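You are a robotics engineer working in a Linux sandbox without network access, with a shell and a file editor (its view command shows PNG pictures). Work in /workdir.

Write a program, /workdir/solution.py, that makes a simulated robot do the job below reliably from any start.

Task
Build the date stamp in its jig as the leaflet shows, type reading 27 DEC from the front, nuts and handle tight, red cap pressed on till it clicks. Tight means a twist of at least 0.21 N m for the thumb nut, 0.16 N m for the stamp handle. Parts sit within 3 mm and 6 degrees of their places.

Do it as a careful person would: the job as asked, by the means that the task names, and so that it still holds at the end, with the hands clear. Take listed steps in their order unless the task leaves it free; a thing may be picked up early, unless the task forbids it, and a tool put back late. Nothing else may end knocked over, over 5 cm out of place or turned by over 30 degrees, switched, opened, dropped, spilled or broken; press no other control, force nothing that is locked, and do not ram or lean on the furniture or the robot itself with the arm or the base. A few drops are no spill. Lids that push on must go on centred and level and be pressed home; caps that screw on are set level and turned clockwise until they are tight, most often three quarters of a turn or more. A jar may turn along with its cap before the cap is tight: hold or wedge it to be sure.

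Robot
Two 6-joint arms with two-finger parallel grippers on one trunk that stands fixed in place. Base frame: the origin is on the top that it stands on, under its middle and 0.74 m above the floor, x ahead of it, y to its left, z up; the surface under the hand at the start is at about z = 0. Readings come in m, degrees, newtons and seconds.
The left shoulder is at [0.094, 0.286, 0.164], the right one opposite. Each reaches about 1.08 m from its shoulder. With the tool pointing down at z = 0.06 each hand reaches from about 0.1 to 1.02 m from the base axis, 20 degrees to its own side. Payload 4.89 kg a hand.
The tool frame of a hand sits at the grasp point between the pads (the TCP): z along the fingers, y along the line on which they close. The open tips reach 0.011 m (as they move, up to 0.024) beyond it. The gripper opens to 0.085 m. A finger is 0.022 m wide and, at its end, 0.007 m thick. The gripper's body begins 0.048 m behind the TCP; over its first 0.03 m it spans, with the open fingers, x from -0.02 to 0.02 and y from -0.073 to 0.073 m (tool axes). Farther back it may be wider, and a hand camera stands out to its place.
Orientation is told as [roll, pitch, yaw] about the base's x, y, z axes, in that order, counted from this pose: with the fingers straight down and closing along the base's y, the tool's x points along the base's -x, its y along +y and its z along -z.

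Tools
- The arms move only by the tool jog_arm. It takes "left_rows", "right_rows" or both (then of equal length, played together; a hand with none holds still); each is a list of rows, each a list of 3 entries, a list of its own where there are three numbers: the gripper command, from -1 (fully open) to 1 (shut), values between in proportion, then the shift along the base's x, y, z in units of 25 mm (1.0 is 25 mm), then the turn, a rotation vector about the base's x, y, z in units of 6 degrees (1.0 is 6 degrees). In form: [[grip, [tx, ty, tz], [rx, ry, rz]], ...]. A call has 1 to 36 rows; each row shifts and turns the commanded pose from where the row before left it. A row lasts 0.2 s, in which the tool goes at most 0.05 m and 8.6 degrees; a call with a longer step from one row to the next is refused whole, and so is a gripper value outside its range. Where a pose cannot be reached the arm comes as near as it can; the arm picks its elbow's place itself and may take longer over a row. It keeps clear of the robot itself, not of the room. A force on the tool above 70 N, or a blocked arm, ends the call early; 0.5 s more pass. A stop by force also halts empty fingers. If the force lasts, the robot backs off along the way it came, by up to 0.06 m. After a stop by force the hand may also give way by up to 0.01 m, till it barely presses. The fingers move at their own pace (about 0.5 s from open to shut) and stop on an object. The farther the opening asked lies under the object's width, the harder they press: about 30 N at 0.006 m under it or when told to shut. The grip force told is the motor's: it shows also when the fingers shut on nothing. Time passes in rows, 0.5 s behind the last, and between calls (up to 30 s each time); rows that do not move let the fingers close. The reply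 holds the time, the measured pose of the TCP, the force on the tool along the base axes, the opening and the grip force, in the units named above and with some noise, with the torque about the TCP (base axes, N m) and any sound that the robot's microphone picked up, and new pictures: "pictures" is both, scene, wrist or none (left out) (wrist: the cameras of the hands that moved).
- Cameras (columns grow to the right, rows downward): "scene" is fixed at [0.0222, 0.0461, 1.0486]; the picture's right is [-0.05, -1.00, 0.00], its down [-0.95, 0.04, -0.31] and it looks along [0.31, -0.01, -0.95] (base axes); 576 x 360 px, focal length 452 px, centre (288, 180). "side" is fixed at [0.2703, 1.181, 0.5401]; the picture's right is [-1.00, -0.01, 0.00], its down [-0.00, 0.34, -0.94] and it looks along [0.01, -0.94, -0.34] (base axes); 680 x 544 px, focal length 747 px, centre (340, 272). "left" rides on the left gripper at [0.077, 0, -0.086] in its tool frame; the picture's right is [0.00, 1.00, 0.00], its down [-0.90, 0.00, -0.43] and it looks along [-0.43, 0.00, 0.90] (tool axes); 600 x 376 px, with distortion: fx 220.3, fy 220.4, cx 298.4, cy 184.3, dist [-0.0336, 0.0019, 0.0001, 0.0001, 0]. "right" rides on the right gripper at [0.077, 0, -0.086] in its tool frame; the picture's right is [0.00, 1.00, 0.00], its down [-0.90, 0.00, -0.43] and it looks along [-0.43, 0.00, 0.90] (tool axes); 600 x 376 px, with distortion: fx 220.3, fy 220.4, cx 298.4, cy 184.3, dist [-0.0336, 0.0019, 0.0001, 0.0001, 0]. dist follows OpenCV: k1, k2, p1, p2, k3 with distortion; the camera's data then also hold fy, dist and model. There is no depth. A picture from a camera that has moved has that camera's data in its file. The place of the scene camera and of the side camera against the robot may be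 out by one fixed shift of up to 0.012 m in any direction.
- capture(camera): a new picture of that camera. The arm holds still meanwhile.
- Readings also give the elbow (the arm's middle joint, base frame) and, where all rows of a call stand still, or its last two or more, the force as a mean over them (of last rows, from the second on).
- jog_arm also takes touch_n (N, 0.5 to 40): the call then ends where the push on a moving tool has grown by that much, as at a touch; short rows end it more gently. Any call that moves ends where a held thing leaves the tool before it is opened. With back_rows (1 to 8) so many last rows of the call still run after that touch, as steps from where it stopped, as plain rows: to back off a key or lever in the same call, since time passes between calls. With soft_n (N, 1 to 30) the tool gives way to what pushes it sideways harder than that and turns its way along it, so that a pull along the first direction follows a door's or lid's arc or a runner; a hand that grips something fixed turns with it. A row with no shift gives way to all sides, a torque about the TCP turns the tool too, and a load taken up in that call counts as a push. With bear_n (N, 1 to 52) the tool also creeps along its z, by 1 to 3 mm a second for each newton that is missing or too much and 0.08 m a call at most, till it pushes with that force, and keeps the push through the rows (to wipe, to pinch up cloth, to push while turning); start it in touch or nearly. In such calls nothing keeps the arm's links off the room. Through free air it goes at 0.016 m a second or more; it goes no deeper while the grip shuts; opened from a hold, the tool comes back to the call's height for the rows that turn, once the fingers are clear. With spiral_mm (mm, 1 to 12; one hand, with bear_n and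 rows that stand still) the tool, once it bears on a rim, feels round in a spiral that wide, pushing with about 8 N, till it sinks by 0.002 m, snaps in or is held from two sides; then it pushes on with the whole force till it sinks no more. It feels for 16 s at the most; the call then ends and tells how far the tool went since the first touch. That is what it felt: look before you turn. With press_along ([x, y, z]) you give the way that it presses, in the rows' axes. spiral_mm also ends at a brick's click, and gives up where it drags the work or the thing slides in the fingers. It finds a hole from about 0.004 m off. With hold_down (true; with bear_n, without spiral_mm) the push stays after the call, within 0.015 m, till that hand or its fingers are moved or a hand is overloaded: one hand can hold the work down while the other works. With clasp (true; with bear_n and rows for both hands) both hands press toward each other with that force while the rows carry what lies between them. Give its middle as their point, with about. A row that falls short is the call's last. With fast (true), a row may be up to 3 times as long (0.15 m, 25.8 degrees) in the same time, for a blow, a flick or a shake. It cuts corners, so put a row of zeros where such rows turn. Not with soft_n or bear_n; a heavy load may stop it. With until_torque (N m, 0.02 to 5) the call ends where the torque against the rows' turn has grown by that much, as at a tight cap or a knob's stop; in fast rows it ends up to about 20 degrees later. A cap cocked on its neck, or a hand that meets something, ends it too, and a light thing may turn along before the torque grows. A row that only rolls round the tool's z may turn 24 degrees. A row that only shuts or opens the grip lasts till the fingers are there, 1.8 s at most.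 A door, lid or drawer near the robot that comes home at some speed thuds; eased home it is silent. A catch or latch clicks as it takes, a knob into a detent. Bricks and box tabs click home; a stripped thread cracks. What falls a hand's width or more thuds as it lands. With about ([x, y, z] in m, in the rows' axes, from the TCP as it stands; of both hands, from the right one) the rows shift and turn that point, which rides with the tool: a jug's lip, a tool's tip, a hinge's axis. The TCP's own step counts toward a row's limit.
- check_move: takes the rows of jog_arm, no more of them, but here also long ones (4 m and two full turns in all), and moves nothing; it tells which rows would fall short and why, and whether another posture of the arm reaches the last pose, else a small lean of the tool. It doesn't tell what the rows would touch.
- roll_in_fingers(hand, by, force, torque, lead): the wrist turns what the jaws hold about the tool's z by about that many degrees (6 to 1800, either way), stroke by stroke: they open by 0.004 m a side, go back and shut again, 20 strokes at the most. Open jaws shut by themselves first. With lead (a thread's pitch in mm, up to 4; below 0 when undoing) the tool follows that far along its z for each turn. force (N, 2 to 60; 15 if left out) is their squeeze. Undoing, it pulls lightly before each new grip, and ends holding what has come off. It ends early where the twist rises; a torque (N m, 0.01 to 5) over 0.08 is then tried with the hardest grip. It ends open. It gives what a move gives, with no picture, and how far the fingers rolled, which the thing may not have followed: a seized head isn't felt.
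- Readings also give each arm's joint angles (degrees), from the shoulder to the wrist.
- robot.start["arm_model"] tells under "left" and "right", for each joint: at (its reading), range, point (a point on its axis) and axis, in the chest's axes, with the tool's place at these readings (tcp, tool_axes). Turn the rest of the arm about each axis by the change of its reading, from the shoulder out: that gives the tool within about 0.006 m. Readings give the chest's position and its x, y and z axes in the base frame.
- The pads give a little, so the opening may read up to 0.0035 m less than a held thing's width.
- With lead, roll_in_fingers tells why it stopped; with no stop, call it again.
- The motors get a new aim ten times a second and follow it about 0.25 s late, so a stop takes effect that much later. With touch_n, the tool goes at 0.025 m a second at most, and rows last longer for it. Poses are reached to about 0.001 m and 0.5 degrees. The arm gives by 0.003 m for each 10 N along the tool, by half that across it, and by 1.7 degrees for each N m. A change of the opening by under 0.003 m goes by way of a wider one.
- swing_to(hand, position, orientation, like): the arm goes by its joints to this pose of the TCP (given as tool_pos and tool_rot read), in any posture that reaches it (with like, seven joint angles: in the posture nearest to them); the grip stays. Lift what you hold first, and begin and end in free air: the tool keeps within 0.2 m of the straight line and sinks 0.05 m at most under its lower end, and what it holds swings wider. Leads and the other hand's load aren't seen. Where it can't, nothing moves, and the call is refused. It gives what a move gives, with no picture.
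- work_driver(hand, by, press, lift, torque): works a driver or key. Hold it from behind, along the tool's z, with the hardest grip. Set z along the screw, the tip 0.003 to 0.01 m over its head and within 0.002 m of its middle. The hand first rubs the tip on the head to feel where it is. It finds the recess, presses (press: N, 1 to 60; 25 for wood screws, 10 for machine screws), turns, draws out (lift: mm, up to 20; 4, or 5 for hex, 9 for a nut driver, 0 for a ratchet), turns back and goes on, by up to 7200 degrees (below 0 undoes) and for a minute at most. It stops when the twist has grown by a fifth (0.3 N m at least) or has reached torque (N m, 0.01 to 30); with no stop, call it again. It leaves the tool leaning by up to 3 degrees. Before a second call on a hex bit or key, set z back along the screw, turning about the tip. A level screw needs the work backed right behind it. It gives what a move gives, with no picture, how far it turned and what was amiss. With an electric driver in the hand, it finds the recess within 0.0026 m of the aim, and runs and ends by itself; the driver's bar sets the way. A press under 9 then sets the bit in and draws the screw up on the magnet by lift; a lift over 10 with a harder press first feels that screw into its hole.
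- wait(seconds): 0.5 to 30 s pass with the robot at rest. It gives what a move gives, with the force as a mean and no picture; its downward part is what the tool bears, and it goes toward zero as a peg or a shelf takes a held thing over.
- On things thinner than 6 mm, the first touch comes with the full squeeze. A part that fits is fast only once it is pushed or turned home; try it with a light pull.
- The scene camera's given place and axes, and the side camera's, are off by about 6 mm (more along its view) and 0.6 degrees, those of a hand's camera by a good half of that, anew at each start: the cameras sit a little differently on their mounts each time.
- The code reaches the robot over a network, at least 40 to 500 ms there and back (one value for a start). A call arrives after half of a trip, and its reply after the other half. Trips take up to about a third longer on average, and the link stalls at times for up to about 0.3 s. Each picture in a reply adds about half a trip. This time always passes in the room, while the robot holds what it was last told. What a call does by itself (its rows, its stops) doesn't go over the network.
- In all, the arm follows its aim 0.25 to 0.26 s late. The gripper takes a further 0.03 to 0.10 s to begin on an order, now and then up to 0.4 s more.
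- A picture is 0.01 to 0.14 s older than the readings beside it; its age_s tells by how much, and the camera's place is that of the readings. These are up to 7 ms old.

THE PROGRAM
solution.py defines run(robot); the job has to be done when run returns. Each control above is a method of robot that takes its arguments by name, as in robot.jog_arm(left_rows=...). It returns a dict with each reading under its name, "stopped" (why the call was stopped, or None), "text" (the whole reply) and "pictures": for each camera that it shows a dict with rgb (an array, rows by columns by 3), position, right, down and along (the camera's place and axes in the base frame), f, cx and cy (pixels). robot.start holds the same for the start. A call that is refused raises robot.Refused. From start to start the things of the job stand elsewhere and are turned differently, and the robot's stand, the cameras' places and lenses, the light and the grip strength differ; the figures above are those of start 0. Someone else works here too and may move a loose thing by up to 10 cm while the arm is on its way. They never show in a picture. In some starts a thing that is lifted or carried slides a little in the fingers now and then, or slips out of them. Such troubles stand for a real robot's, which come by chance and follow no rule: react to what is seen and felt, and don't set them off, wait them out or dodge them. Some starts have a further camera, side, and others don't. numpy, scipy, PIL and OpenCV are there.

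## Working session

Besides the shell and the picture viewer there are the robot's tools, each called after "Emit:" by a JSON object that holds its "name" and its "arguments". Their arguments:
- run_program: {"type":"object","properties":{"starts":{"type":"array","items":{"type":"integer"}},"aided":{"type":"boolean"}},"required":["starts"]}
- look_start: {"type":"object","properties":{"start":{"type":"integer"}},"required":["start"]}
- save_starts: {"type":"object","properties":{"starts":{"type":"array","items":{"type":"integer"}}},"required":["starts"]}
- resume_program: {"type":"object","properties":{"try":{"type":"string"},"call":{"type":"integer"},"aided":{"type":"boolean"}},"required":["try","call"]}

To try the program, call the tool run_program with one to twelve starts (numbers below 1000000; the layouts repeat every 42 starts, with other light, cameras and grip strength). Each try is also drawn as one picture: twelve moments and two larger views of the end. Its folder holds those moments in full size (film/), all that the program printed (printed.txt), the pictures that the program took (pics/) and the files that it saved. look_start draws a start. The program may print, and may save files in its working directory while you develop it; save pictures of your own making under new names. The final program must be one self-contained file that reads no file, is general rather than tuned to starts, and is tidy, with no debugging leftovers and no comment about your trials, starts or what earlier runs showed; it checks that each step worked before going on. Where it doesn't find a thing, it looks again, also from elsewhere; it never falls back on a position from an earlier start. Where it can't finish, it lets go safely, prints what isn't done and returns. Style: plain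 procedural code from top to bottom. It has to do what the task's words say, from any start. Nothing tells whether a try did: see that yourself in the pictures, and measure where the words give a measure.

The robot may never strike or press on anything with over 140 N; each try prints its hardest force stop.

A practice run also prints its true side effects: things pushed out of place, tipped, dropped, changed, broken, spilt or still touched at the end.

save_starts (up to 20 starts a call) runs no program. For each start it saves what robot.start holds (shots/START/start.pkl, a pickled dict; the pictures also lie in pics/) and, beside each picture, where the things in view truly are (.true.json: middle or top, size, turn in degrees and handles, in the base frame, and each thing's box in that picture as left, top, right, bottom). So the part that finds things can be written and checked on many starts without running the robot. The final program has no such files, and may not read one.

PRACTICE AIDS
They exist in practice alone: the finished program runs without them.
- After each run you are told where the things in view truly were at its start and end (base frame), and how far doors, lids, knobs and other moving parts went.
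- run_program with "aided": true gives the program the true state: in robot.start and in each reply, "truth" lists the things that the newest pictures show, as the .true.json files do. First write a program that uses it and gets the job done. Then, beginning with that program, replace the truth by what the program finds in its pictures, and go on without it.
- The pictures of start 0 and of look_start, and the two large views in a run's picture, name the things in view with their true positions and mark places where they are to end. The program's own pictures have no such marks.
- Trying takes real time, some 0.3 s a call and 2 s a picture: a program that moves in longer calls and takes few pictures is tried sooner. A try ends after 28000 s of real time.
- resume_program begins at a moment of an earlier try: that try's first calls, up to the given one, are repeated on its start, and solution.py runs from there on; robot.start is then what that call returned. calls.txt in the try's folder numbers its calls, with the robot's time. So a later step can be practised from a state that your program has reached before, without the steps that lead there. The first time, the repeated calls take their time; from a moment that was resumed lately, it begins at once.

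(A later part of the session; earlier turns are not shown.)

View /workdir/v/s0.png

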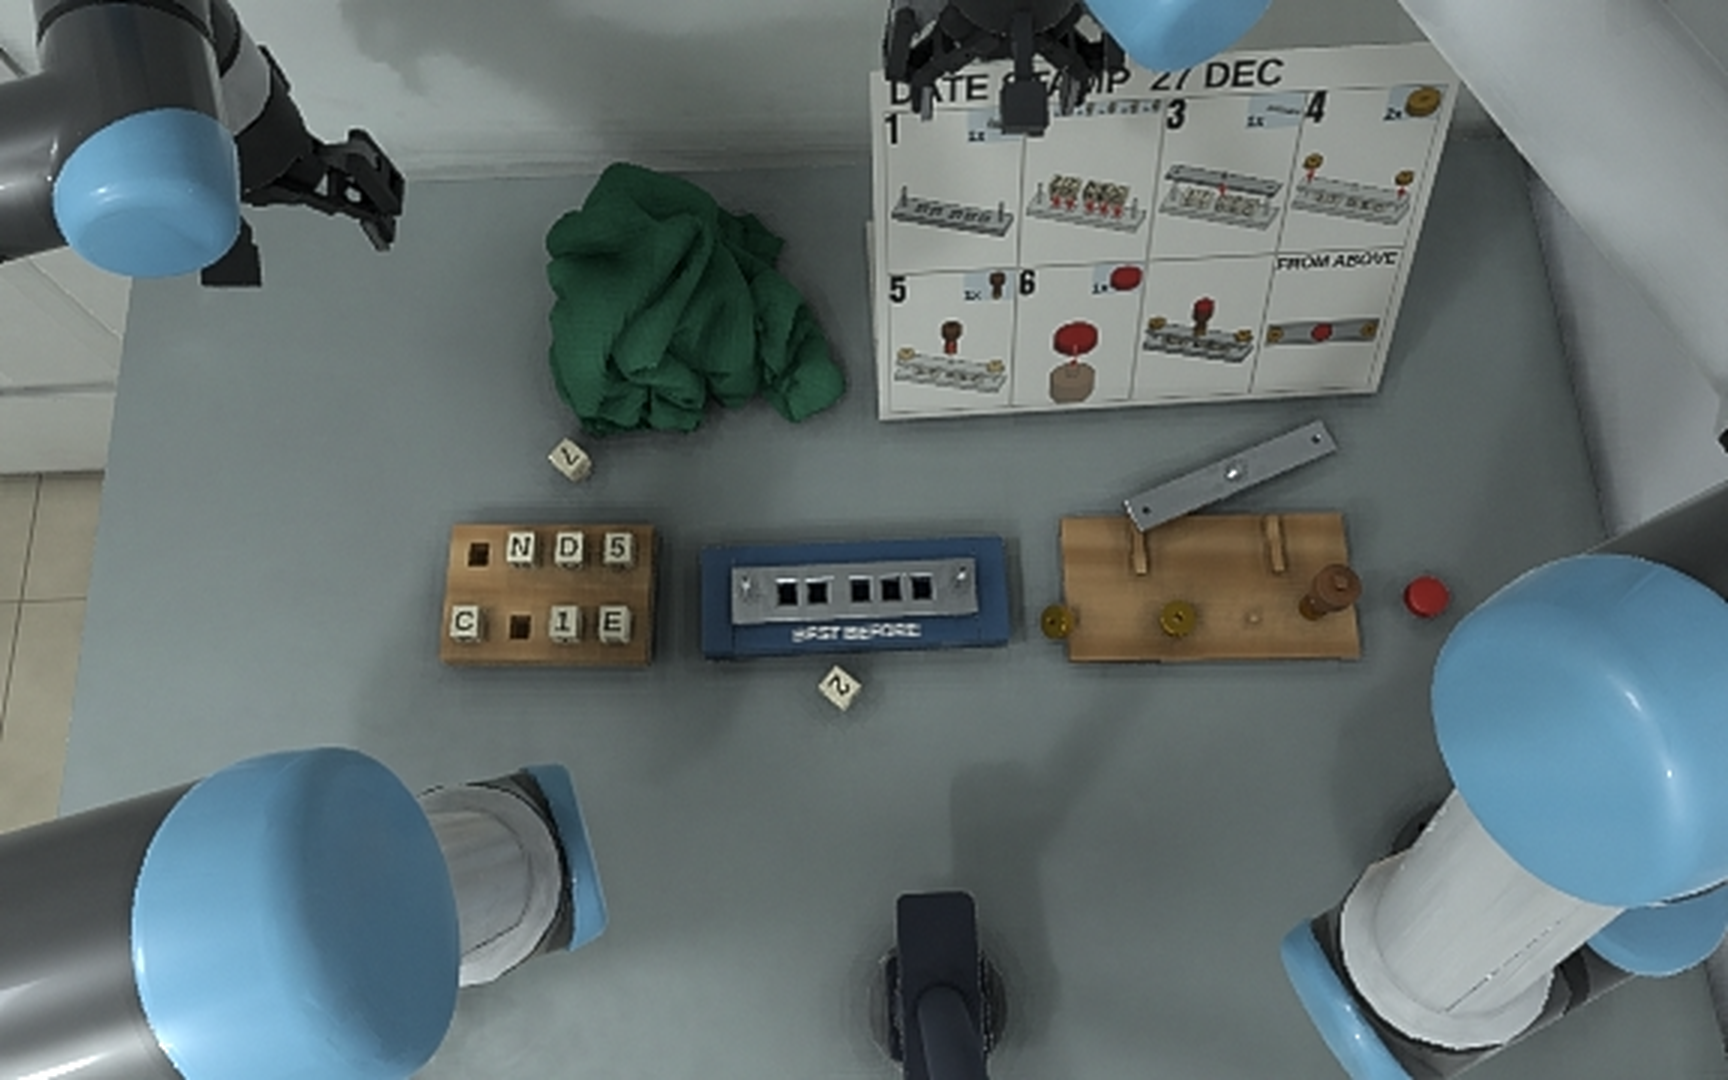

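View /workdir/v/m0.png

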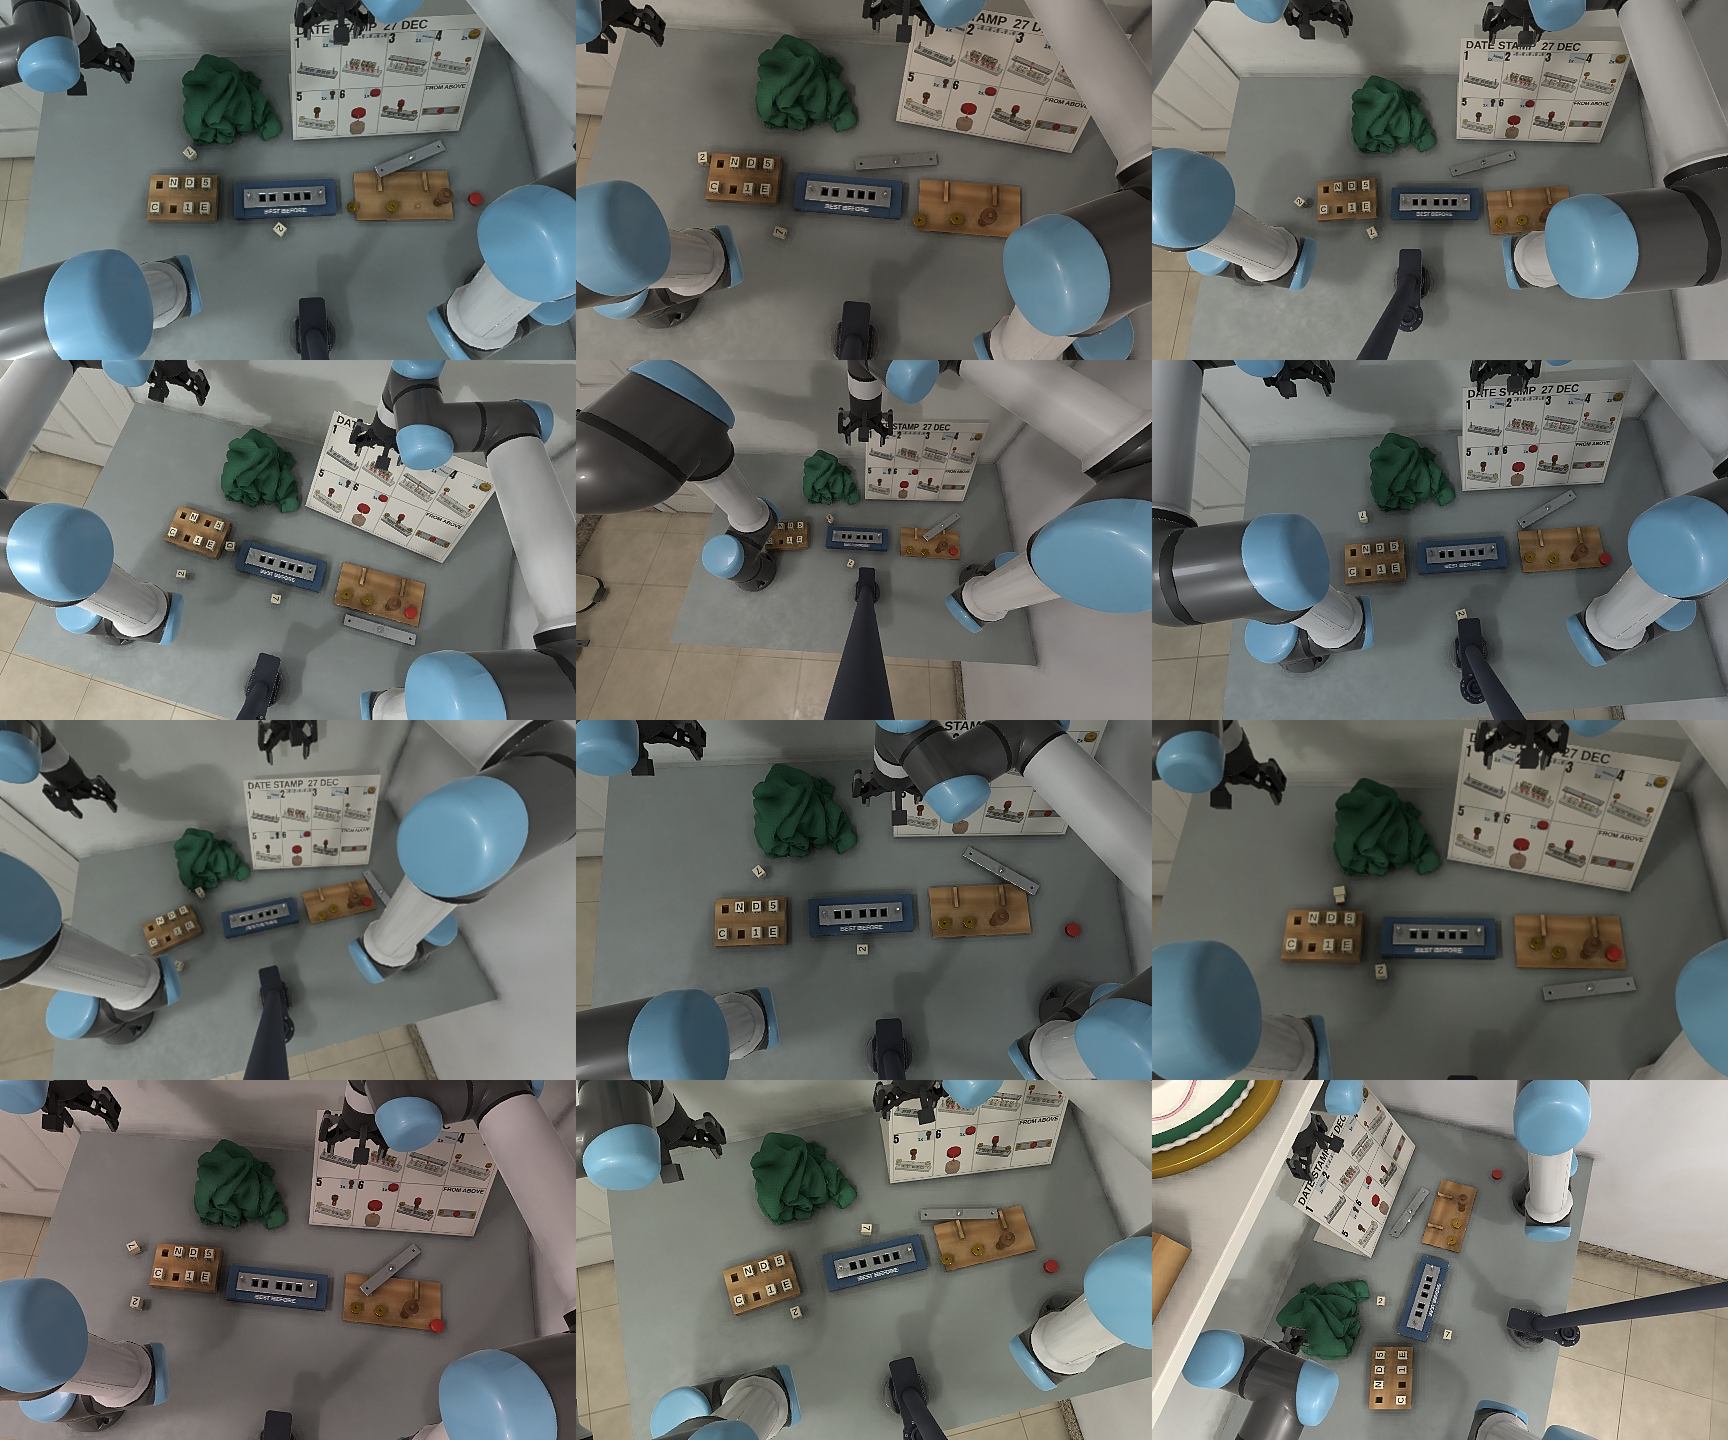

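```bash
cd /workdir; cat > tr.py <<'E'
import json,glob
def things(s):
    out={}
    for f in sorted(glob.glob(f'/workdir/shots/{s}/pics/*.true.json')):
        for t in json.load(open(f))['things']:
            out[(t['name'],tuple(t['centre']))]=t
    return list(out.values())
E
python3 -c "
from tr import *
names=set()
for s in range(42):
    T=things(s)
    names|={t['name'] for t in T}
print(names)
for key in ['stamp top plate','thumb nut','stamp handle','red handle cap']:
  print(key)
  for s in range(42):
    print(s,' | '.join('%s y%d t%d'%(' '.join('%d'%round(1000*c) for c in t['centre']),t['yaw'],t['tilt']) for t in things(s) if t['name']==key))
"
```

```text
{'type block letter c', 'stamp frame', 'type case', 'thumb nut', 'rose rack', 'date stamp leaflet', 'green staff t-shirt', 'blue stamp jig', 'red handle cap', 'type block five', 'type block letter d', 'type block two', 'stamp parts board', 'type block one', 'type block letter n', 'stamp top plate', 'candle rack', 'type block seven', 'door lever', 'light switch rocker', 'stamp handle', 'type block letter e'}
stamp top plate
0 400 -268 20 y112 t6
1 405 -57 11 y-81 t0
2 334 -192 11 y107 t0
3 215 -254 11 y-91 t0
4 284 -294 17 y-51 t5
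5 384 -267 11 y-64 t0
6 257 -429 11 y12 t0
7 403 -295 16 y-125 t5
8 257 -266 11 y97 t0
9 438 -227 22 y-44 t9
10 383 -239 16 y76 t10
11 435 -259 11 y74 t0
12 336 -225 17 y-54 t6
13 422 -333 11 y-79 t0
14 403 -213 11 y-104 t0
15 401 -147 22 y-154 t13
16 429 -375 11 y-71 t0
17 424 -237 15 y-53 t4
18 447 -314 11 y-77 t0
19 458 -222 15 y-107 t6
20 363 -302 15 y-125 t4
21 248 -308 11 y-111 t0
22 301 -469 25 y-102 t9
23 326 -324 22 y81 t7
24 201 -241 11 y81 t0
25 205 -134 11 y80 t0
26 470 -98 11 y67 t0
27 148 -266 11 y66 t0
28 287 -18 11 y88 t0
29 202 -458 11 y86 t0
30 436 -313 11 y112 t0
31 386 -271 21 y-130 t7
32 342 -235 29 y-90 t0
33 189 -117 11 y-122 t0
34 244 -564 11 y8 t0
35 488 -174 11 y73 t0
36 222 -402 11 y-13 t0
37 123 -270 11 y-85 t0
38 316 -301 15 y114 t5
39 350 -293 21 y-58 t6
40 352 -337 16 y125 t5
41 350 -56 11 y84 t0
thumb nut
0 283 -116 12 y-118 t53 | 280 -209 16 y-92 t0
1 267 -118 16 y-30 t0 | 278 -201 16 y-90 t0
2 160 -234 16 y-85 t0 | 165 -292 16 y-85 t0
3 280 -147 16 y-90 t0 | 280 -205 16 y-90 t0
4 174 -161 16 y-125 t0 | 167 -218 16 y-48 t0
5 238 -190 16 y125 t0 | 230 -255 16 y-90 t0
6 216 -203 16 y-2 t0 | 231 -248 16 y-90 t0
7 280 -147 16 y-90 t0 | 280 -205 16 y-90 t0
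8 350 -161 16 y88 t0 | 330 -205 16 y-90 t0
9 330 -147 16 y-90 t0 | 330 -205 16 y-90 t0
10 276 -175 16 y-4 t0 | 280 -255 16 y-90 t0
11 280 -197 16 y-90 t0 | 280 -255 16 y-90 t0
12 213 -204 16 y-145 t0 | 230 -255 16 y-90 t0
13 280 -247 16 y-90 t0 | 284 -314 16 y119 t0
14 268 -139 16 y-88 t0 | 269 -230 16 y-114 t0
15 268 -123 16 y134 t0 | 260 -205 16 y-165 t0
16 275 -241 16 y-89 t0 | 289 -293 16 y-117 t0
17 263 -208 16 y-40 t0 | 280 -255 16 y-90 t0
18 320 -194 16 y-88 t0 | 338 -242 16 y-34 t0
19 330 -143 16 y-91 t0 | 329 -201 16 y-91 t0
20 236 -161 9 y180 t11 | 230 -255 16 y-90 t0
21 329 -211 16 y-105 t0 | 330 -255 16 y-90 t0
22 230 -297 16 y-90 t0 | 230 -355 16 y-90 t0
23 243 -259 16 y175 t0 | 227 -301 16 y-91 t0
24 263 -244 16 y10 t0 | 280 -305 16 y-90 t0
25 280 -147 16 y-90 t0 | 280 -205 16 y-90 t0
26 343 -155 16 y59 t0 | 330 -205 16 y-90 t0
27 235 -213 12 y57 t51 | 230 -305 16 y-90 t0
28 161 -239 16 y-154 t0 | 168 -298 16 y58 t0
29 280 -247 16 y-90 t0 | 280 -305 16 y-90 t0
30 280 -247 16 y-90 t0 | 280 -305 16 y-90 t0
31 275 -165 16 y-172 t0 | 266 -248 16 y-89 t0
32 299 -150 16 y-92 t0 | 280 -205 16 y-90 t0
33 280 -147 16 y-90 t0 | 280 -205 16 y-90 t0
34 230 -297 16 y-90 t0 | 235 -363 16 y46 t0
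35 338 -222 16 y-153 t0 | 330 -305 16 y-90 t0
36 268 -112 9 y13 t12 | 280 -205 16 y-90 t0
37 185 -132 16 y-162 t0 | 180 -205 16 y-90 t0
38 178 -211 16 y-177 t0 | 180 -255 16 y-90 t0
39 213 -162 9 y102 t12 | 231 -272 16 y166 t0
40 223 -197 16 y-87 t0 | 243 -240 16 y-9 t0
41 220 -222 16 y156 t0 | 230 -305 16 y-90 t0
stamp handle
0 286 -320 45 y-42 t0
1 278 -261 45 y-90 t0
2 171 -352 45 y-85 t0
3 280 -265 45 y-90 t0
4 180 -272 45 y-91 t0
5 230 -315 45 y-90 t0
6 231 -308 45 y-90 t0
7 280 -265 45 y-90 t0
8 330 -265 45 y-90 t0
9 330 -265 45 y-90 t0
10 280 -315 45 y-90 t0
11 280 -315 45 y-90 t0
12 230 -315 45 y-90 t0
13 280 -365 45 y-90 t0
14 264 -322 45 y13 t0
15 280 -265 45 y-90 t0
16 277 -359 45 y-89 t0
17 280 -315 45 y-90 t0
18 325 -312 45 y-88 t0
19 334 -299 45 y-49 t0
20 230 -315 45 y-90 t0
21 330 -315 45 y-90 t0
22 230 -415 45 y-90 t0
23 226 -361 45 y-91 t0
24 280 -365 45 y-90 t0
25 277 -339 45 y-147 t0
26 330 -265 45 y-90 t0
27 230 -365 45 y-90 t0
28 180 -365 45 y-90 t0
29 280 -365 45 y-90 t0
30 288 -354 45 y87 t0
31 266 -308 45 y-89 t0
32 280 -265 45 y-90 t0
33 295 -265 45 y41 t0
34 230 -415 45 y-90 t0
35 330 -365 45 y-90 t0
36 280 -265 45 y-90 t0
37 180 -265 45 y-90 t0
38 180 -315 45 y-90 t0
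39 218 -381 45 y-127 t0
40 229 -315 45 y-87 t0
41 210 -360 45 y-47 t0
red handle cap
0 292 -413 8 y-31 t0
1 234 -414 8 y-63 t0
2 
3 280 -323 16 y-90 t0
4 178 -330 16 y-91 t0
5 219 -397 16 y38 t0
6 231 -366 16 y-90 t0
7 252 -448 8 y-95 t0
8 330 -323 16 y-90 t0
9 310 -339 16 y-62 t0
10 201 -420 8 y-22 t0
11 201 -469 8 y119 t0
12 230 -373 16 y-90 t0
13 316 -506 8 y-114 t0
14 180 -376 8 y-54 t0
15 280 -323 16 y-90 t0
16 277 -417 16 y-89 t0
17 280 -373 16 y-90 t0
18 327 -370 16 y-88 t0
19 323 -365 8 y-102 t0
20 268 -434 8 y-175 t0
21 360 -437 8 y-63 t0
22 214 -469 16 y-104 t0
23 231 -440 16 y107 t0
24 280 -423 16 y-90 t0
25 276 -429 8 y-156 t0
26 330 -323 16 y-90 t0
27 204 -492 8 y-170 t0
28 171 -460 12 y-65 t20
29 269 -433 16 y24 t0
30 286 -447 16 y-115 t0
31 188 -475 8 y31 t0
32 303 -423 8 y86 t0
33 155 -349 8 y-117 t0
34 219 -467 16 y102 t0
35 342 -461 12 y92 t19
36 280 -323 16 y-90 t0
37 180 -323 16 y-90 t0
38 190 -364 16 y178 t0
39 201 -449 8 y168 t0
40 234 -394 16 y82 t0
41 230 -423 16 y-90 t0
```

```bash
cd /workdir; python3 -c "
from tr import *
import numpy as np
for s in range(42):
    T=things(s)
    case=[t for t in T if t['name']=='type case'][0]
    lf=[t for t in T if 'leaflet' in t['name']][0]
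    print(s,'case',case['centre'],case['yaw'],'leaf',lf['centre'][:2],' | '.join('%s %s y%d t%d'%(t['name'].split()[-1],' '.join('%d'%round(1000*c) for c in t['centre']),t['yaw'],t['tilt']) for t in T if t['name'].startswith('type block') and (abs(t['centre'][2]-0.026)>0.0015 or t['tilt']>0 or abs(t['yaw']-case['yaw'])>3)), len([t for t in T if t['name'].startswith('type block')]))
"
```

```text
0 case [0.323, 0.287, 0.013] -93.0 leaf [0.565, -0.192] seven 431 270 20 y138 t0 | two 234 59 20 y138 t0 8
1 case [0.328, 0.288, 0.013] -88.0 leaf [0.582, -0.268] seven 209 185 20 y-9 t0 | two 364 385 20 y-77 t0 8
2 case [0.219, 0.188, 0.013] -85.0 leaf [0.501, -0.327] seven 126 110 20 y119 t0 | two 206 312 20 y-36 t0 7
3 case [0.341, 0.301, 0.013] -93.0 leaf [0.569, -0.194] seven 215 31 20 y-174 t0 | two 210 297 20 y8 t0 | d 322 195 20 y12 t0 8Traceback (most recent call last):
  File "<string>", line 6, in <module>
    case=[t for t in T if t['name']=='type case'][0]
         ~~~~~~~~~~~~~~~~~~~~~~~~~~~~~~~~~~~~~~~~^^^
IndexError: list index out of range
```

```bash
cd /workdir; python3 -c "
from tr import *
import numpy as np
for s in range(42):
    T=things(s)
    def g(n):
        L=[t for t in T if t['name']==n]
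        return '%d %d y%d'%(L[0]['centre'][0]*1000,L[0]['centre'][1]*1000,L[0].get('yaw',0)) if L else '-'
    print(s,'case',g('type case'),'jig',g('blue stamp jig'),'| '+' | '.join('%s %s y%d t%d'%(t['name'].split()[-1],' '.join('%d'%round(1000*c) for c in t['centre']),t['yaw'],t['tilt']) for t in T if t['name'].startswith('type block') and (abs(t['centre'][2]-0.026)>0.0015 or t['tilt']>0 or abs(t['yaw']+90)>8)), len([t for t in T if t['name'].startswith('type block')]))
seen=set()
for s in range(42):
    for t in things(s):
        if t['name'] in ('stamp frame','blue stamp jig','stamp parts board','rose rack','candle rack','door lever','light switch rocker') and t['name'] not in seen:
            seen.add(t['name']); print(s,t)
"
```

```text
0 case 323 287 y-93 jig - | seven 431 270 20 y138 t0 | two 234 59 20 y138 t0 8
1 case 328 288 y-88 jig - | seven 209 185 20 y-9 t0 | two 364 385 20 y-77 t0 8
2 case 219 188 y-85 jig - | seven 126 110 20 y119 t0 | two 206 312 20 y-36 t0 7
3 case 341 301 y-93 jig - | seven 215 31 20 y-174 t0 | two 210 297 20 y8 t0 | d 322 195 20 y12 t0 8
4 case - jig 210 45 y-90 | seven 104 61 20 y72 t0 | two 286 160 20 y134 t0 6
5 case - jig 260 -5 y-90 | seven 390 261 20 y102 t0 | two 96 11 20 y-169 t0 7
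6 case 287 277 y-75 jig - | c 243 325 26 y-75 t0 | seven 158 260 20 y58 t0 | e 272 215 26 y-75 t0 | two 392 175 20 y-67 t0 | d 321 267 26 y-75 t0 | n 311 303 26 y-75 t0 | five 330 230 26 y-75 t0 | one 263 251 26 y-75 t0 8
7 case - jig 310 45 y-90 | seven 421 278 20 y128 t0 | two 228 46 20 y-2 t0 6
8 case 360 290 y-90 jig - | seven 456 266 10 y10 t90 | two 279 161 20 y97 t0 8
9 case 386 275 y-88 jig 360 45 y-90 | seven 419 414 20 y39 t0 | two 279 371 20 y89 t0 6
10 case - jig 310 -5 y-90 | seven 392 -5 20 y163 t0 | two 233 202 20 y97 t0 7
11 case 331 231 y-74 jig - | c 286 278 26 y-74 t0 | seven 215 81 20 y-176 t0 | e 318 168 26 y-74 t0 | two 424 43 20 y-168 t0 | d 365 221 26 y-74 t0 | five 375 184 26 y-74 t0 | n 355 257 26 y-74 t0 | one 307 204 26 y-74 t0 8
12 case 277 259 y-77 jig - | c 235 308 26 y-77 t0 | seven 354 66 20 y21 t0 | e 261 197 26 y-77 t0 | two 351 110 20 y89 t0 | d 311 247 26 y-77 t0 | n 302 285 26 y-77 t0 | five 319 210 26 y-77 t0 | one 252 234 26 y-77 t0 8
13 case 315 230 y-67 jig - | c 265 270 26 y-67 t0 | seven 440 99 20 y53 t0 | e 310 165 26 y-67 t0 | two 407 7 20 y103 t0 | d 350 224 26 y-67 t0 | five 365 189 26 y-67 t0 | n 335 259 26 y-67 t0 | one 295 200 26 y-67 t0 8
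14 case - jig 310 45 y-90 | c 270 363 26 y-66 t0 | seven 260 197 20 y168 t0 | e 318 260 26 y-66 t0 | two 228 92 20 y-51 t0 | d 356 319 26 y-66 t0 | n 341 354 26 y-66 t0 6
15 case 310 290 y-90 jig - | seven 410 42 20 y-18 t0 | two 437 398 20 y-5 t0 8
16 case 310 190 y-90 jig - | seven 379 218 20 y-18 t0 | two 236 62 20 y-127 t0 7
17 case - jig 310 -5 y-90 | seven 156 193 20 y-7 t0 | two 433 264 20 y166 t0 6
18 case - jig - | seven 242 170 20 y-157 t0 | two 264 279 20 y169 t0 8
19 case 377 275 y-94 jig - | seven 252 287 20 y124 t0 | two 385 384 20 y39 t0 8
20 case - jig 260 -5 y-90 | seven 366 290 20 y179 t0 | two 350 105 20 y-131 t0 5
21 case - jig - | seven 307 337 20 y-94 t0 | two 468 119 20 y-118 t0 8
22 case 261 140 y-87 jig - | seven 155 204 20 y79 t0 | two 164 257 20 y126 t0 7
23 case 260 190 y-90 jig - | seven 360 194 20 y16 t0 | two 145 5 20 y89 t0 7
24 case 317 204 y-93 jig - | seven 410 128 20 y140 t0 | two 133 -31 20 y64 t0 8
25 case 330 294 y-94 jig - | seven 434 345 20 y-78 t0 | e 269 200 20 y-74 t0 | two 212 222 20 y9 t0 | d 434 88 20 y27 t0 7
26 case - jig 360 45 y-90 | seven 270 159 20 y75 t0 | two 367 409 20 y-153 t0 7
27 case - jig 260 -55 y-90 | c 206 282 26 y-69 t0 | seven 128 116 20 y-163 t0 | e 246 175 26 y-69 t0 | two 360 30 20 y-41 t0 | d 289 232 26 y-69 t0 | five 302 196 26 y-69 t0 | n 275 267 26 y-69 t0 7
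28 case 210 190 y-90 jig - | seven 272 303 20 y53 t0 | two 333 187 20 y-69 t0 7
29 case 321 205 y-75 jig - | c 277 252 26 y-75 t0 | seven 486 228 20 y95 t0 | e 307 142 26 y-75 t0 | two 436 156 20 y-5 t0 | d 355 195 26 y-75 t0 | five 365 158 26 y-75 t0 | n 345 231 26 y-75 t0 | one 297 179 26 y-75 t0 8
30 case 344 231 y-84 jig - | seven 238 172 20 y58 t0 | two 210 281 20 y-20 t0 8
31 case - jig 310 -5 y-90 | seven 414 12 20 y90 t0 | two 196 411 20 y-56 t0 6
32 case 340 314 y-83 jig - | seven 229 159 20 y88 t0 | two 221 284 20 y43 t0 7
33 case 325 277 y-80 jig - | c 285 328 26 y-80 t0 | seven 241 258 20 y86 t0 | e 305 216 26 y-80 t0 | two 102 290 20 y115 t0 | d 357 264 26 y-80 t0 | n 351 301 26 y-80 t0 | five 364 226 26 y-80 t0 | one 298 253 26 y-80 t0 8
34 case 283 132 y-85 jig - | seven 341 -3 20 y-115 t0 | two 176 -42 20 y-133 t0 7
35 case - jig - | seven 269 120 20 y171 t0 | two 465 154 10 y-159 t90 7
36 case - jig 310 45 y-90 | seven 401 101 20 y-33 t0 | two 161 229 20 y57 t0 5
37 case - jig 210 45 y-90 | c 226 364 26 y-100 t0 | seven 108 248 20 y-55 t0 | e 206 252 26 y-100 t0 | two 333 57 20 y-75 t0 | d 272 279 26 y-100 t0 5
38 case 210 240 y-90 jig - | seven 316 264 20 y-18 t0 | two 229 137 12 y-79 t90 8
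39 case 268 249 y-99 jig - | c 247 310 26 y-99 t0 | seven 364 210 20 y18 t0 | e 229 197 26 y-99 t0 | two 295 434 20 y29 t0 | d 295 225 26 y-99 t0 | n 301 263 26 y-99 t0 | five 288 188 26 y-99 t0 | one 235 235 26 y-99 t0 8
40 case - jig - | c 259 295 26 y-99 t0 | seven 166 362 20 y-66 t0 | e 240 183 26 y-99 t0 | two 386 192 20 y-39 t0 | d 306 211 26 y-99 t0 | n 312 248 26 y-99 t0 6
41 case 299 203 y-94 jig - | seven 171 70 20 y95 t0 | two 211 253 20 y129 t0 7
4 {'name': 'stamp frame', 'centre': [0.21, 0.045, 0.048], 'size': [0.19, 0.044, 0.056], 'yaw': -90.0, 'tilt': 0, 'foot_top_z': [0.02, 0.076], 'box': [293, 336, 411, 364]}
4 {'name': 'blue stamp jig', 'centre': [0.21, 0.045, 0.014], 'size': [0.24, 0.084, 0.028], 'yaw': -90.0, 'tilt': 0, 'foot_top_z': [0.0, 0.028], 'box': [277, 323, 426, 376]}
7 {'name': 'stamp parts board', 'centre': [0.31, -0.235, 0.011], 'size': [0.23, 0.12, 0.021], 'yaw': -90.0, 'tilt': 0, 'foot_top_z': [0.0, 0.021], 'box': [363, 224, 436, 292]}
20 {'name': 'light switch rocker', 'centre': [0.686, 0.45, 0.453], 'handles': [[0.686, 0.45, 0.433]], 'moves': 'turns', 'axis': [0.0, -1.0, 0.0], 'pivot': [0.687, 0.45, 0.453], 'now': 7.0, 'shut_open': [-7.0, 7.0], 'box': [4, 51, 28, 105]}
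36 {'name': 'door lever', 'centre': [0.776, 0.861, 0.281], 'handles': [[0.698, 0.892, 0.282]], 'moves': 'turns', 'axis': [-1.0, 0.0, 0.0], 'pivot': [0.756, 0.822, 0.28], 'now': -0.0, 'shut_open': [0.0, 40.0]}
40 {'name': 'candle rack', 'centre': [0.505, -0.265, 0.773], 'size': [0.19, 0.26, 0.026], 'yaw': -90.0, 'tilt': 0, 'foot_top_z': [0.76, 0.786]}
40 {'name': 'rose rack', 'centre': [0.5, 0.245, 0.778], 'size': [0.17, 0.225, 0.036], 'yaw': -90.0, 'tilt': 0, 'foot_top_z': [0.76, 0.796], 'box': [0, 0, 169, 87]}
```

View /workdir/v/m1.png

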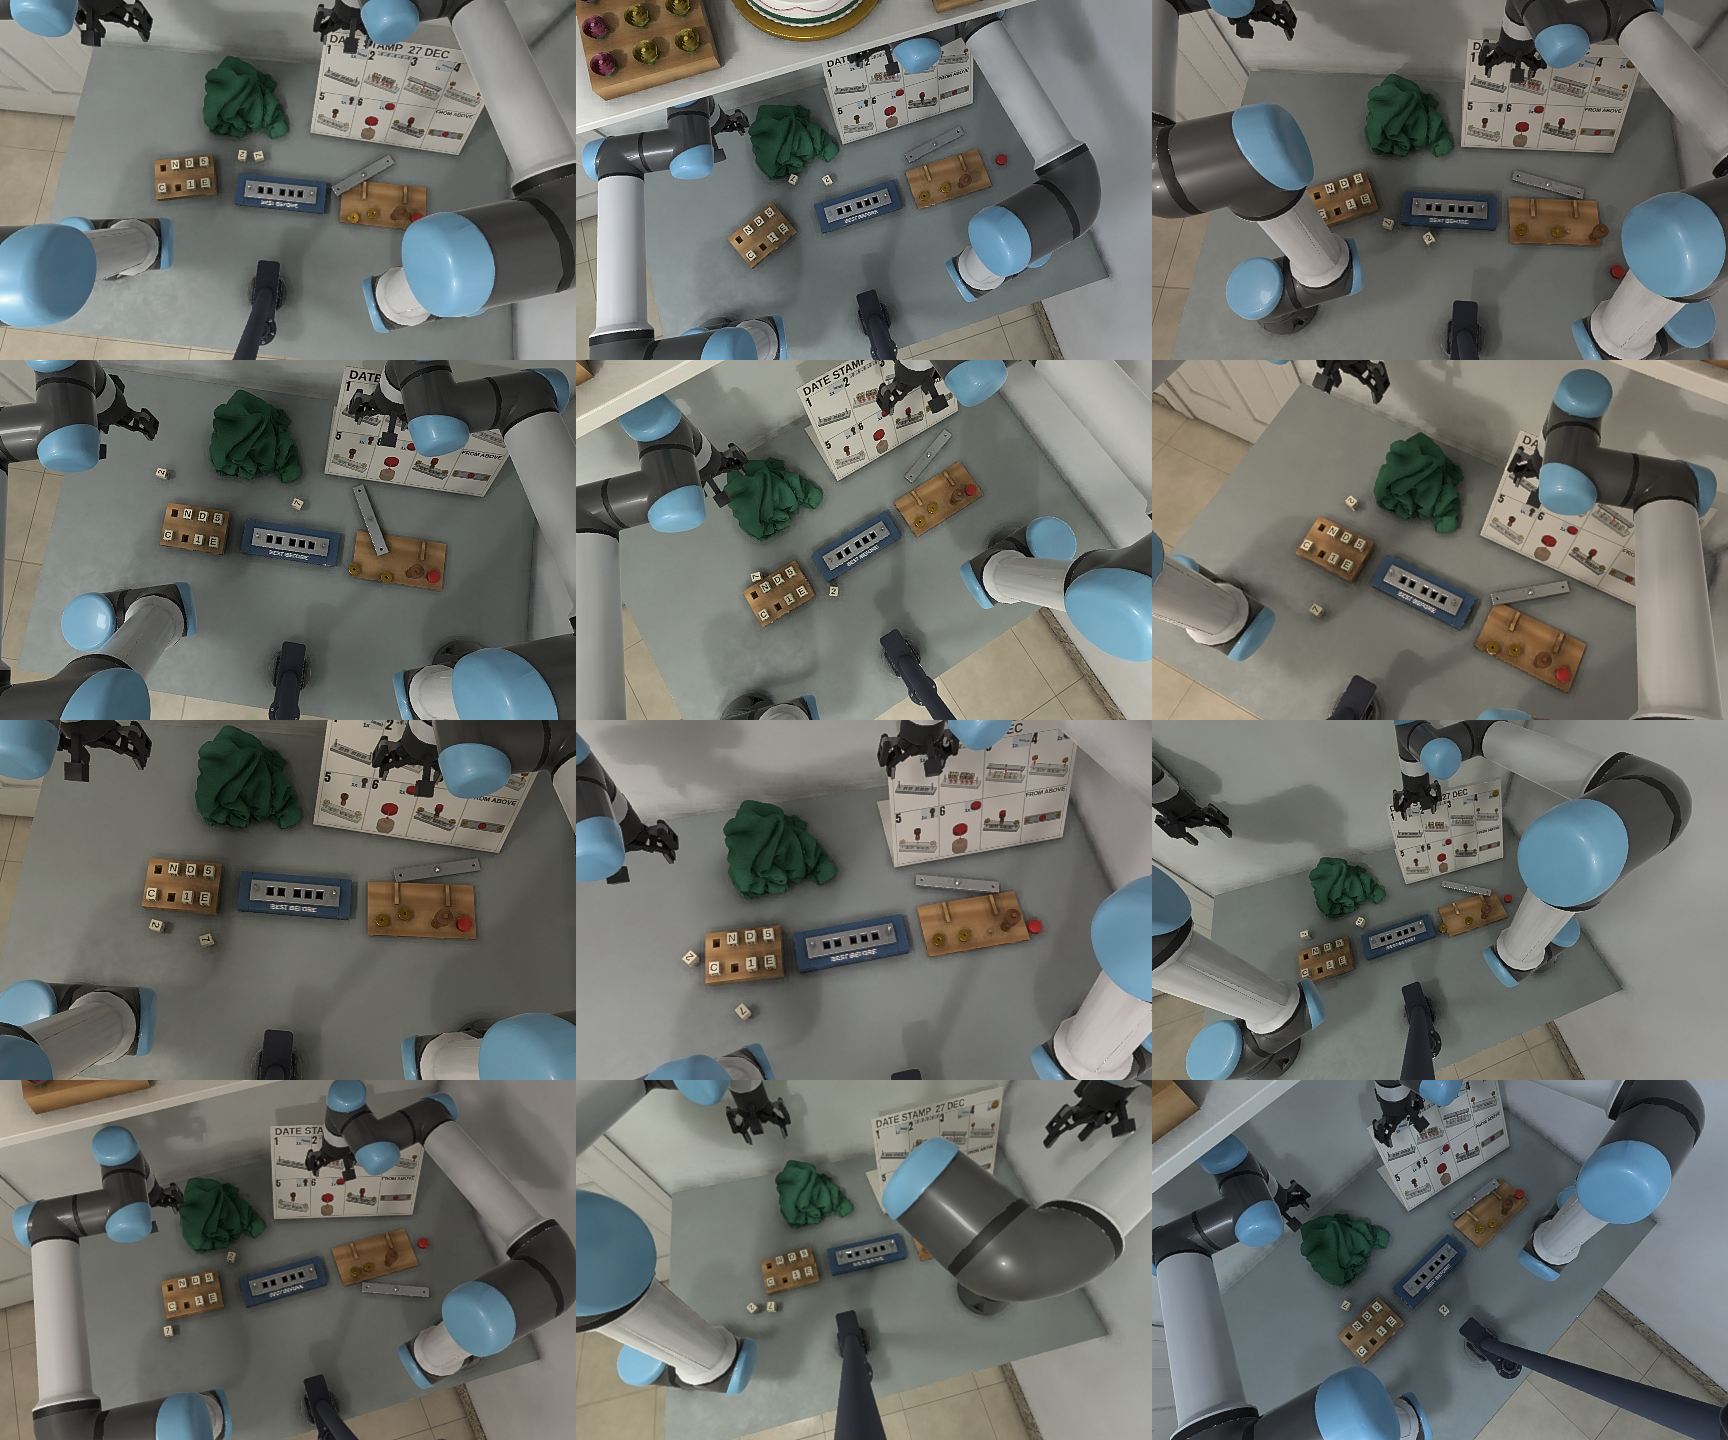

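View /workdir/v/m2.png

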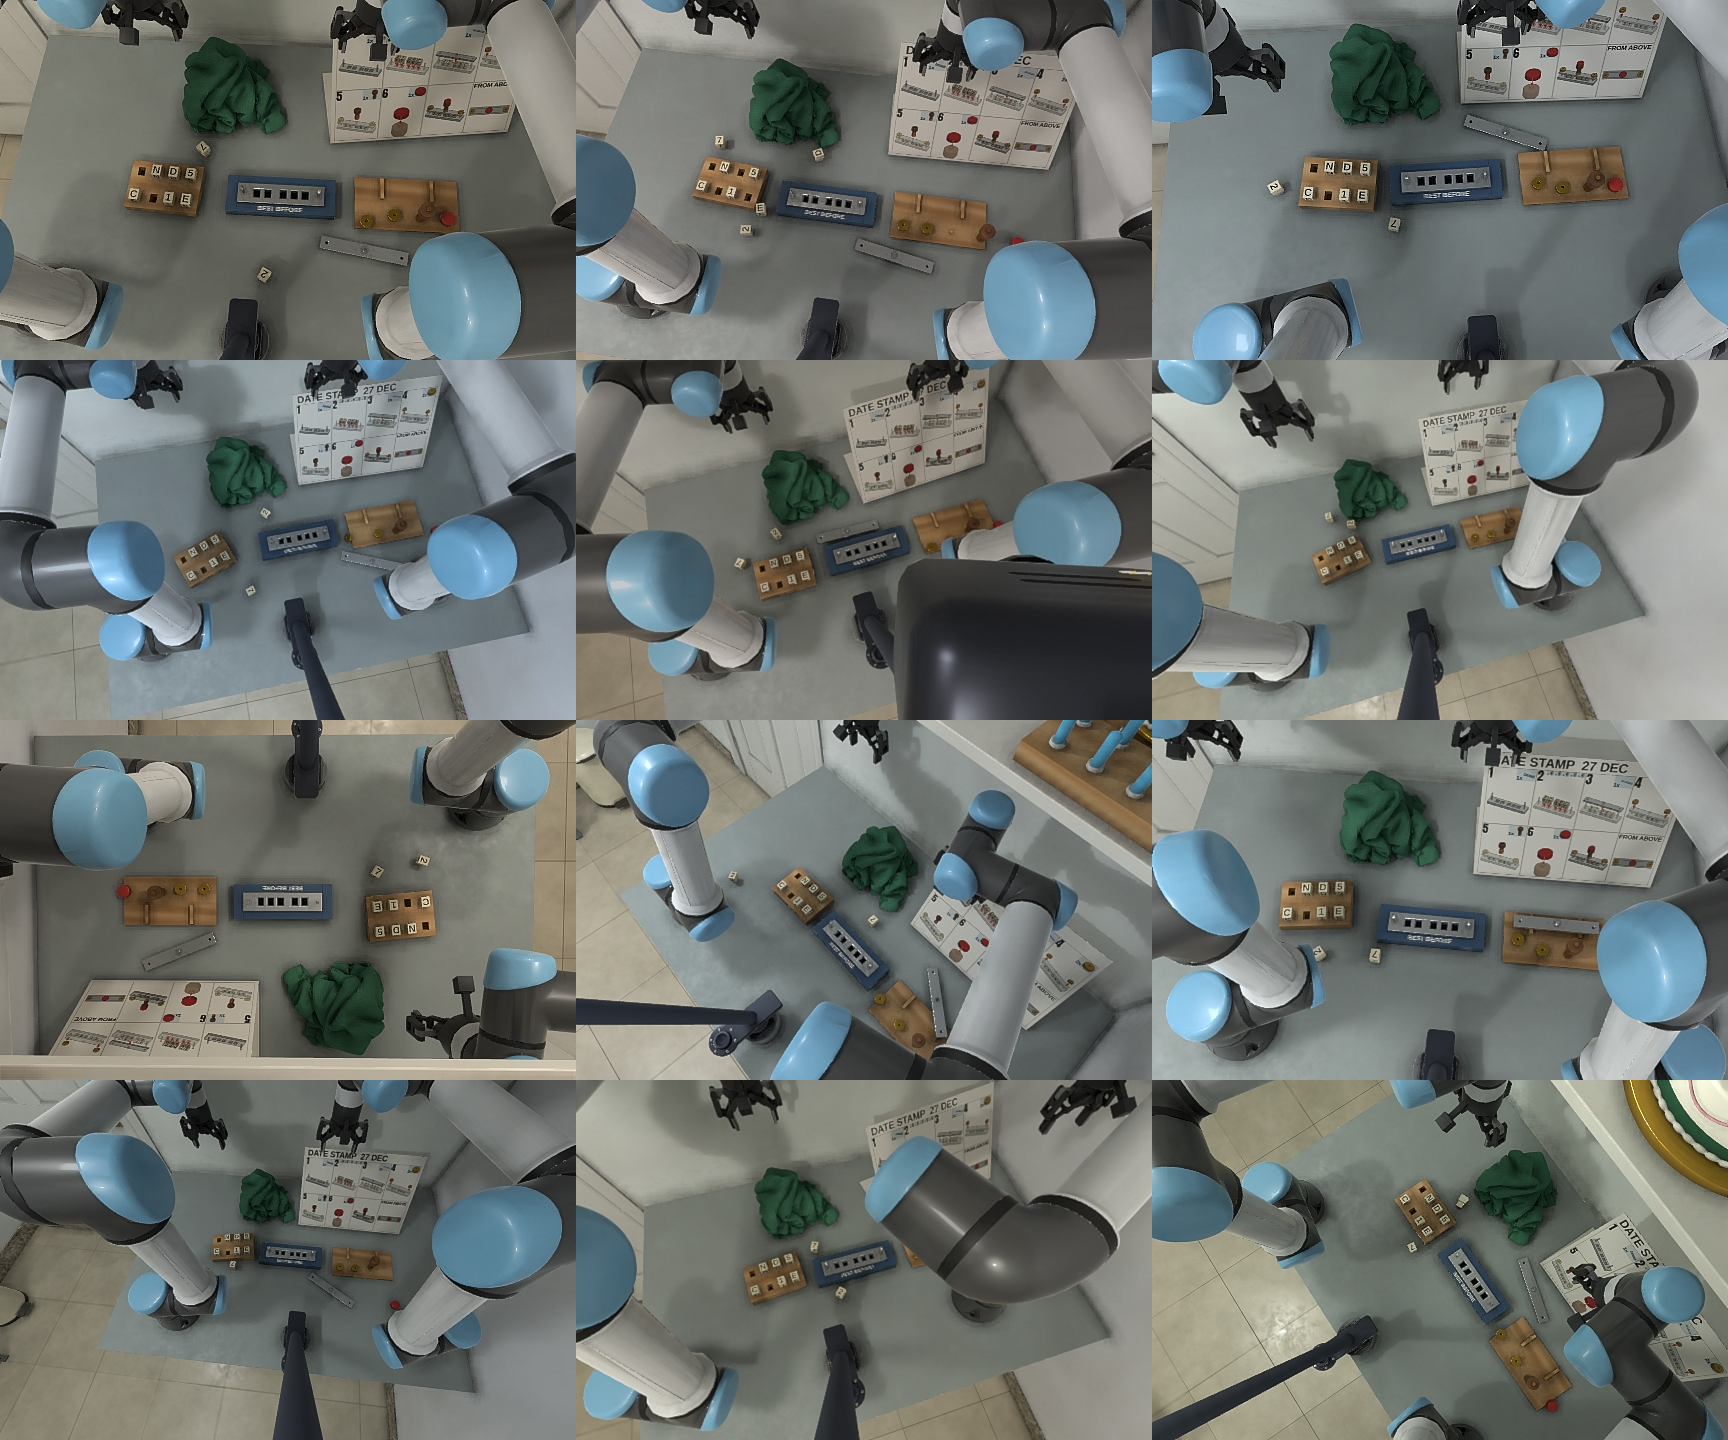

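```bash
cd /workdir; cat > lib.py <<'E'
import numpy as np, pickle
from scipy.spatial.transform import Rotation as Rot
R0=np.diag([-1.,1.,-1.])
def rpy(r): return Rot.from_euler('xyz',r,degrees=True)
class H:
    def __init__(s,robot):
        s.r=robot; s.last=robot.start; s.grip={'left':-1,'right':-1}; s.shots=[]
    def pose(s,h): return np.array(s.last[h+'_tool_pos']), rpy(s.last[h+'_tool_rot'])
    def rows(s,h,p,rot,grip=None,step=0.04,dstep=8):
        p0,r0=s.pose(h)
        if grip is not None: s.grip[h]=grip
        d=np.array(p)-p0; w=((rot if isinstance(rot,Rot) else rpy(rot))*r0.inv()).as_rotvec(degrees=True)
        n=int(max(1,np.ceil(np.linalg.norm(d)/step),np.ceil(np.linalg.norm(w)/dstep)))
        return [[s.grip[h],list(d/n/0.025),list(w/n/6)]]*n
    def go(s,h,p,rot,grip=None,step=0.04,dstep=8,**k):
        rows=s.rows(h,p,rot,grip,step,dstep)
        while rows:
            s.last=s.r.jog_arm(**{h+'_rows':rows[:36]},**k); rows=rows[36:]
            if s.last['stopped']: print('STOP',s.last['stopped']); break
        return s.last
    def jog(s,h,rows,**k):
        s.last=s.r.jog_arm(**{h+'_rows':rows},**k); s.grip[h]=rows[-1][0]; return s.last
    def snap(s,h,tag=''):
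        r=s.r.capture(camera=h)
        s.shots.append(dict(tag=tag,cam=h,pic=r['pictures'][h],state={k:v for k,v in s.last.items() if k!='pictures'},truth=r.get('truth')))
        return r
    def save(s,name='shots.pkl'): pickle.dump(s.shots,open(name,'wb'))
E
cat > solution.py <<'E'
import sys, os, time
def run(robot):
    print(os.getcwd(), os.listdir('.'), __file__)
    try:
        print(os.listdir('/workdir'))
    except Exception as e: print(e)
    sys.path.insert(0,'/workdir')
    import lib
    h=lib.H(robot)
    print(h.go('right',[0.35,-0.2,0.3],[0,0,0])['text'])
    r=h.snap('right'); print(r.keys(), r['text'])
    h.save()
E
```

```text
(no output)
```

Emit:
{"name": "run_program", "arguments": {"starts": [0], "aided": true}}

```text
start 0: the program ran to its end; ended at 3 s after 2 calls; force stops 0; side effects: none; picture: runs/004_start0/film.png
truly, at the start (base frame, m): type block letter c middle [0.296, 0.345, 0.026], turned -93.0 degrees; type block seven middle [0.431, 0.27, 0.02], turned 138.0 degrees; type block letter e middle [0.29, 0.231, 0.026], turned -93.0 degrees; type block two middle [0.234, 0.059, 0.02], turned 138.0 degrees; type block letter d middle [0.352, 0.266, 0.026], turned -93.0 degrees; stamp top plate middle [0.4, -0.268, 0.02], turned 112.0 degrees; thumb nut middle [0.283, -0.116, 0.012], turned -118.0 degrees; thumb nut middle [0.28, -0.209, 0.016], turned -92.0 degrees; stamp handle middle [0.286, -0.32, 0.045], turned -42.0 degrees; red handle cap middle [0.292, -0.413, 0.008], turned -31.0 degrees; date stamp leaflet middle [0.565, -0.192, 0.133], turned -89.0 degrees; type block letter n middle [0.354, 0.304, 0.026], turned -93.0 degrees; green staff t-shirt middle [0.557, 0.193, 0.044]; type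 block five middle [0.35, 0.228, 0.026], turned -93.0 degrees; type case middle [0.323, 0.287, 0.013], turned -93.0 degrees; type block one middle [0.292, 0.269, 0.026], turned -93.0 degrees
truly, at the end (base frame, m): type block letter c middle [0.296, 0.345, 0.026], turned -93.0 degrees; type block seven middle [0.431, 0.27, 0.02], turned 138.0 degrees; type block letter e middle [0.29, 0.231, 0.026], turned -93.0 degrees; type block two middle [0.234, 0.059, 0.02], turned 138.0 degrees; type block letter d middle [0.352, 0.266, 0.026], turned -93.0 degrees; stamp top plate middle [0.4, -0.268, 0.02], turned 112.0 degrees; thumb nut middle [0.283, -0.116, 0.012], turned -118.0 degrees; thumb nut middle [0.28, -0.209, 0.016], turned -92.0 degrees; stamp handle middle [0.286, -0.32, 0.045], turned -42.0 degrees; red handle cap middle [0.292, -0.413, 0.008], turned -31.0 degrees; type block letter n middle [0.354, 0.304, 0.026], turned -93.0 degrees; date stamp leaflet middle [0.565, -0.192, 0.133], turned -89.0 degrees; stamp parts board middle [0.309, -0.239, 0.011], turned -92.0 degrees; green staff t-shirt middle [0.557, 0.193, 0.044]; type block five middle [0.35, 0.228, 0.026], turned -93.0 degrees; type case middle [0.323, 0.287, 0.013], turned -93.0 degrees
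/workdir/runs/004_start0 ['.link', 'solution.py', 'printed.txt', 'pics'] solution.py
['shots', 'solution.py', 'v', 'lib.py', 'tr.py', 'pics', 'start0', 'runs']
t: 2.5
left_tool_pos: [0.5021, 0.3937, 0.2701]
left_tool_rot: [0.0, 0.0, 0.0]
left_contact_force: [0.3, -1.0, 0.9]
left_ft_torque: [0.01, 0.01, 0.03]
left_gripper_width: 0.0852
left_grasp_force: 0.0
left_joint angles: [-14.2, -8.5, 0.0, 109.1, 100.6, 90.0, -14.2]
left_elbow: [0.0011, 0.3989, 0.5846]
right_tool_pos: [0.3506, -0.2003, 0.3004]
right_tool_rot: [0.2, -0.2, 0.0]
right_contact_force: [0.0, 0.1, 0.4]
right_ft_torque: [0.0, 0.0, 0.0]
right_gripper_width: 0.0853
right_grasp_force: 0.0
right_joint angles: [15.4, -21.2, 0.0, 113.9, 92.9, 89.9, 15.4]
right_elbow: [-0.0897, -0.4559, 0.56]
right joints allow a turn about the tool's z of: [160.0, -190.0]
chest position: [0.0001, 0.0, 0.1641]
chest axes: [[1.0, -0.0001, 0.0], [0.0001, 1.0, 0.0], [0.0, 0.0, 1.0]]
dict_keys(['stopped', 'text', 'taken', 'truth', 'pictures']) taken
```

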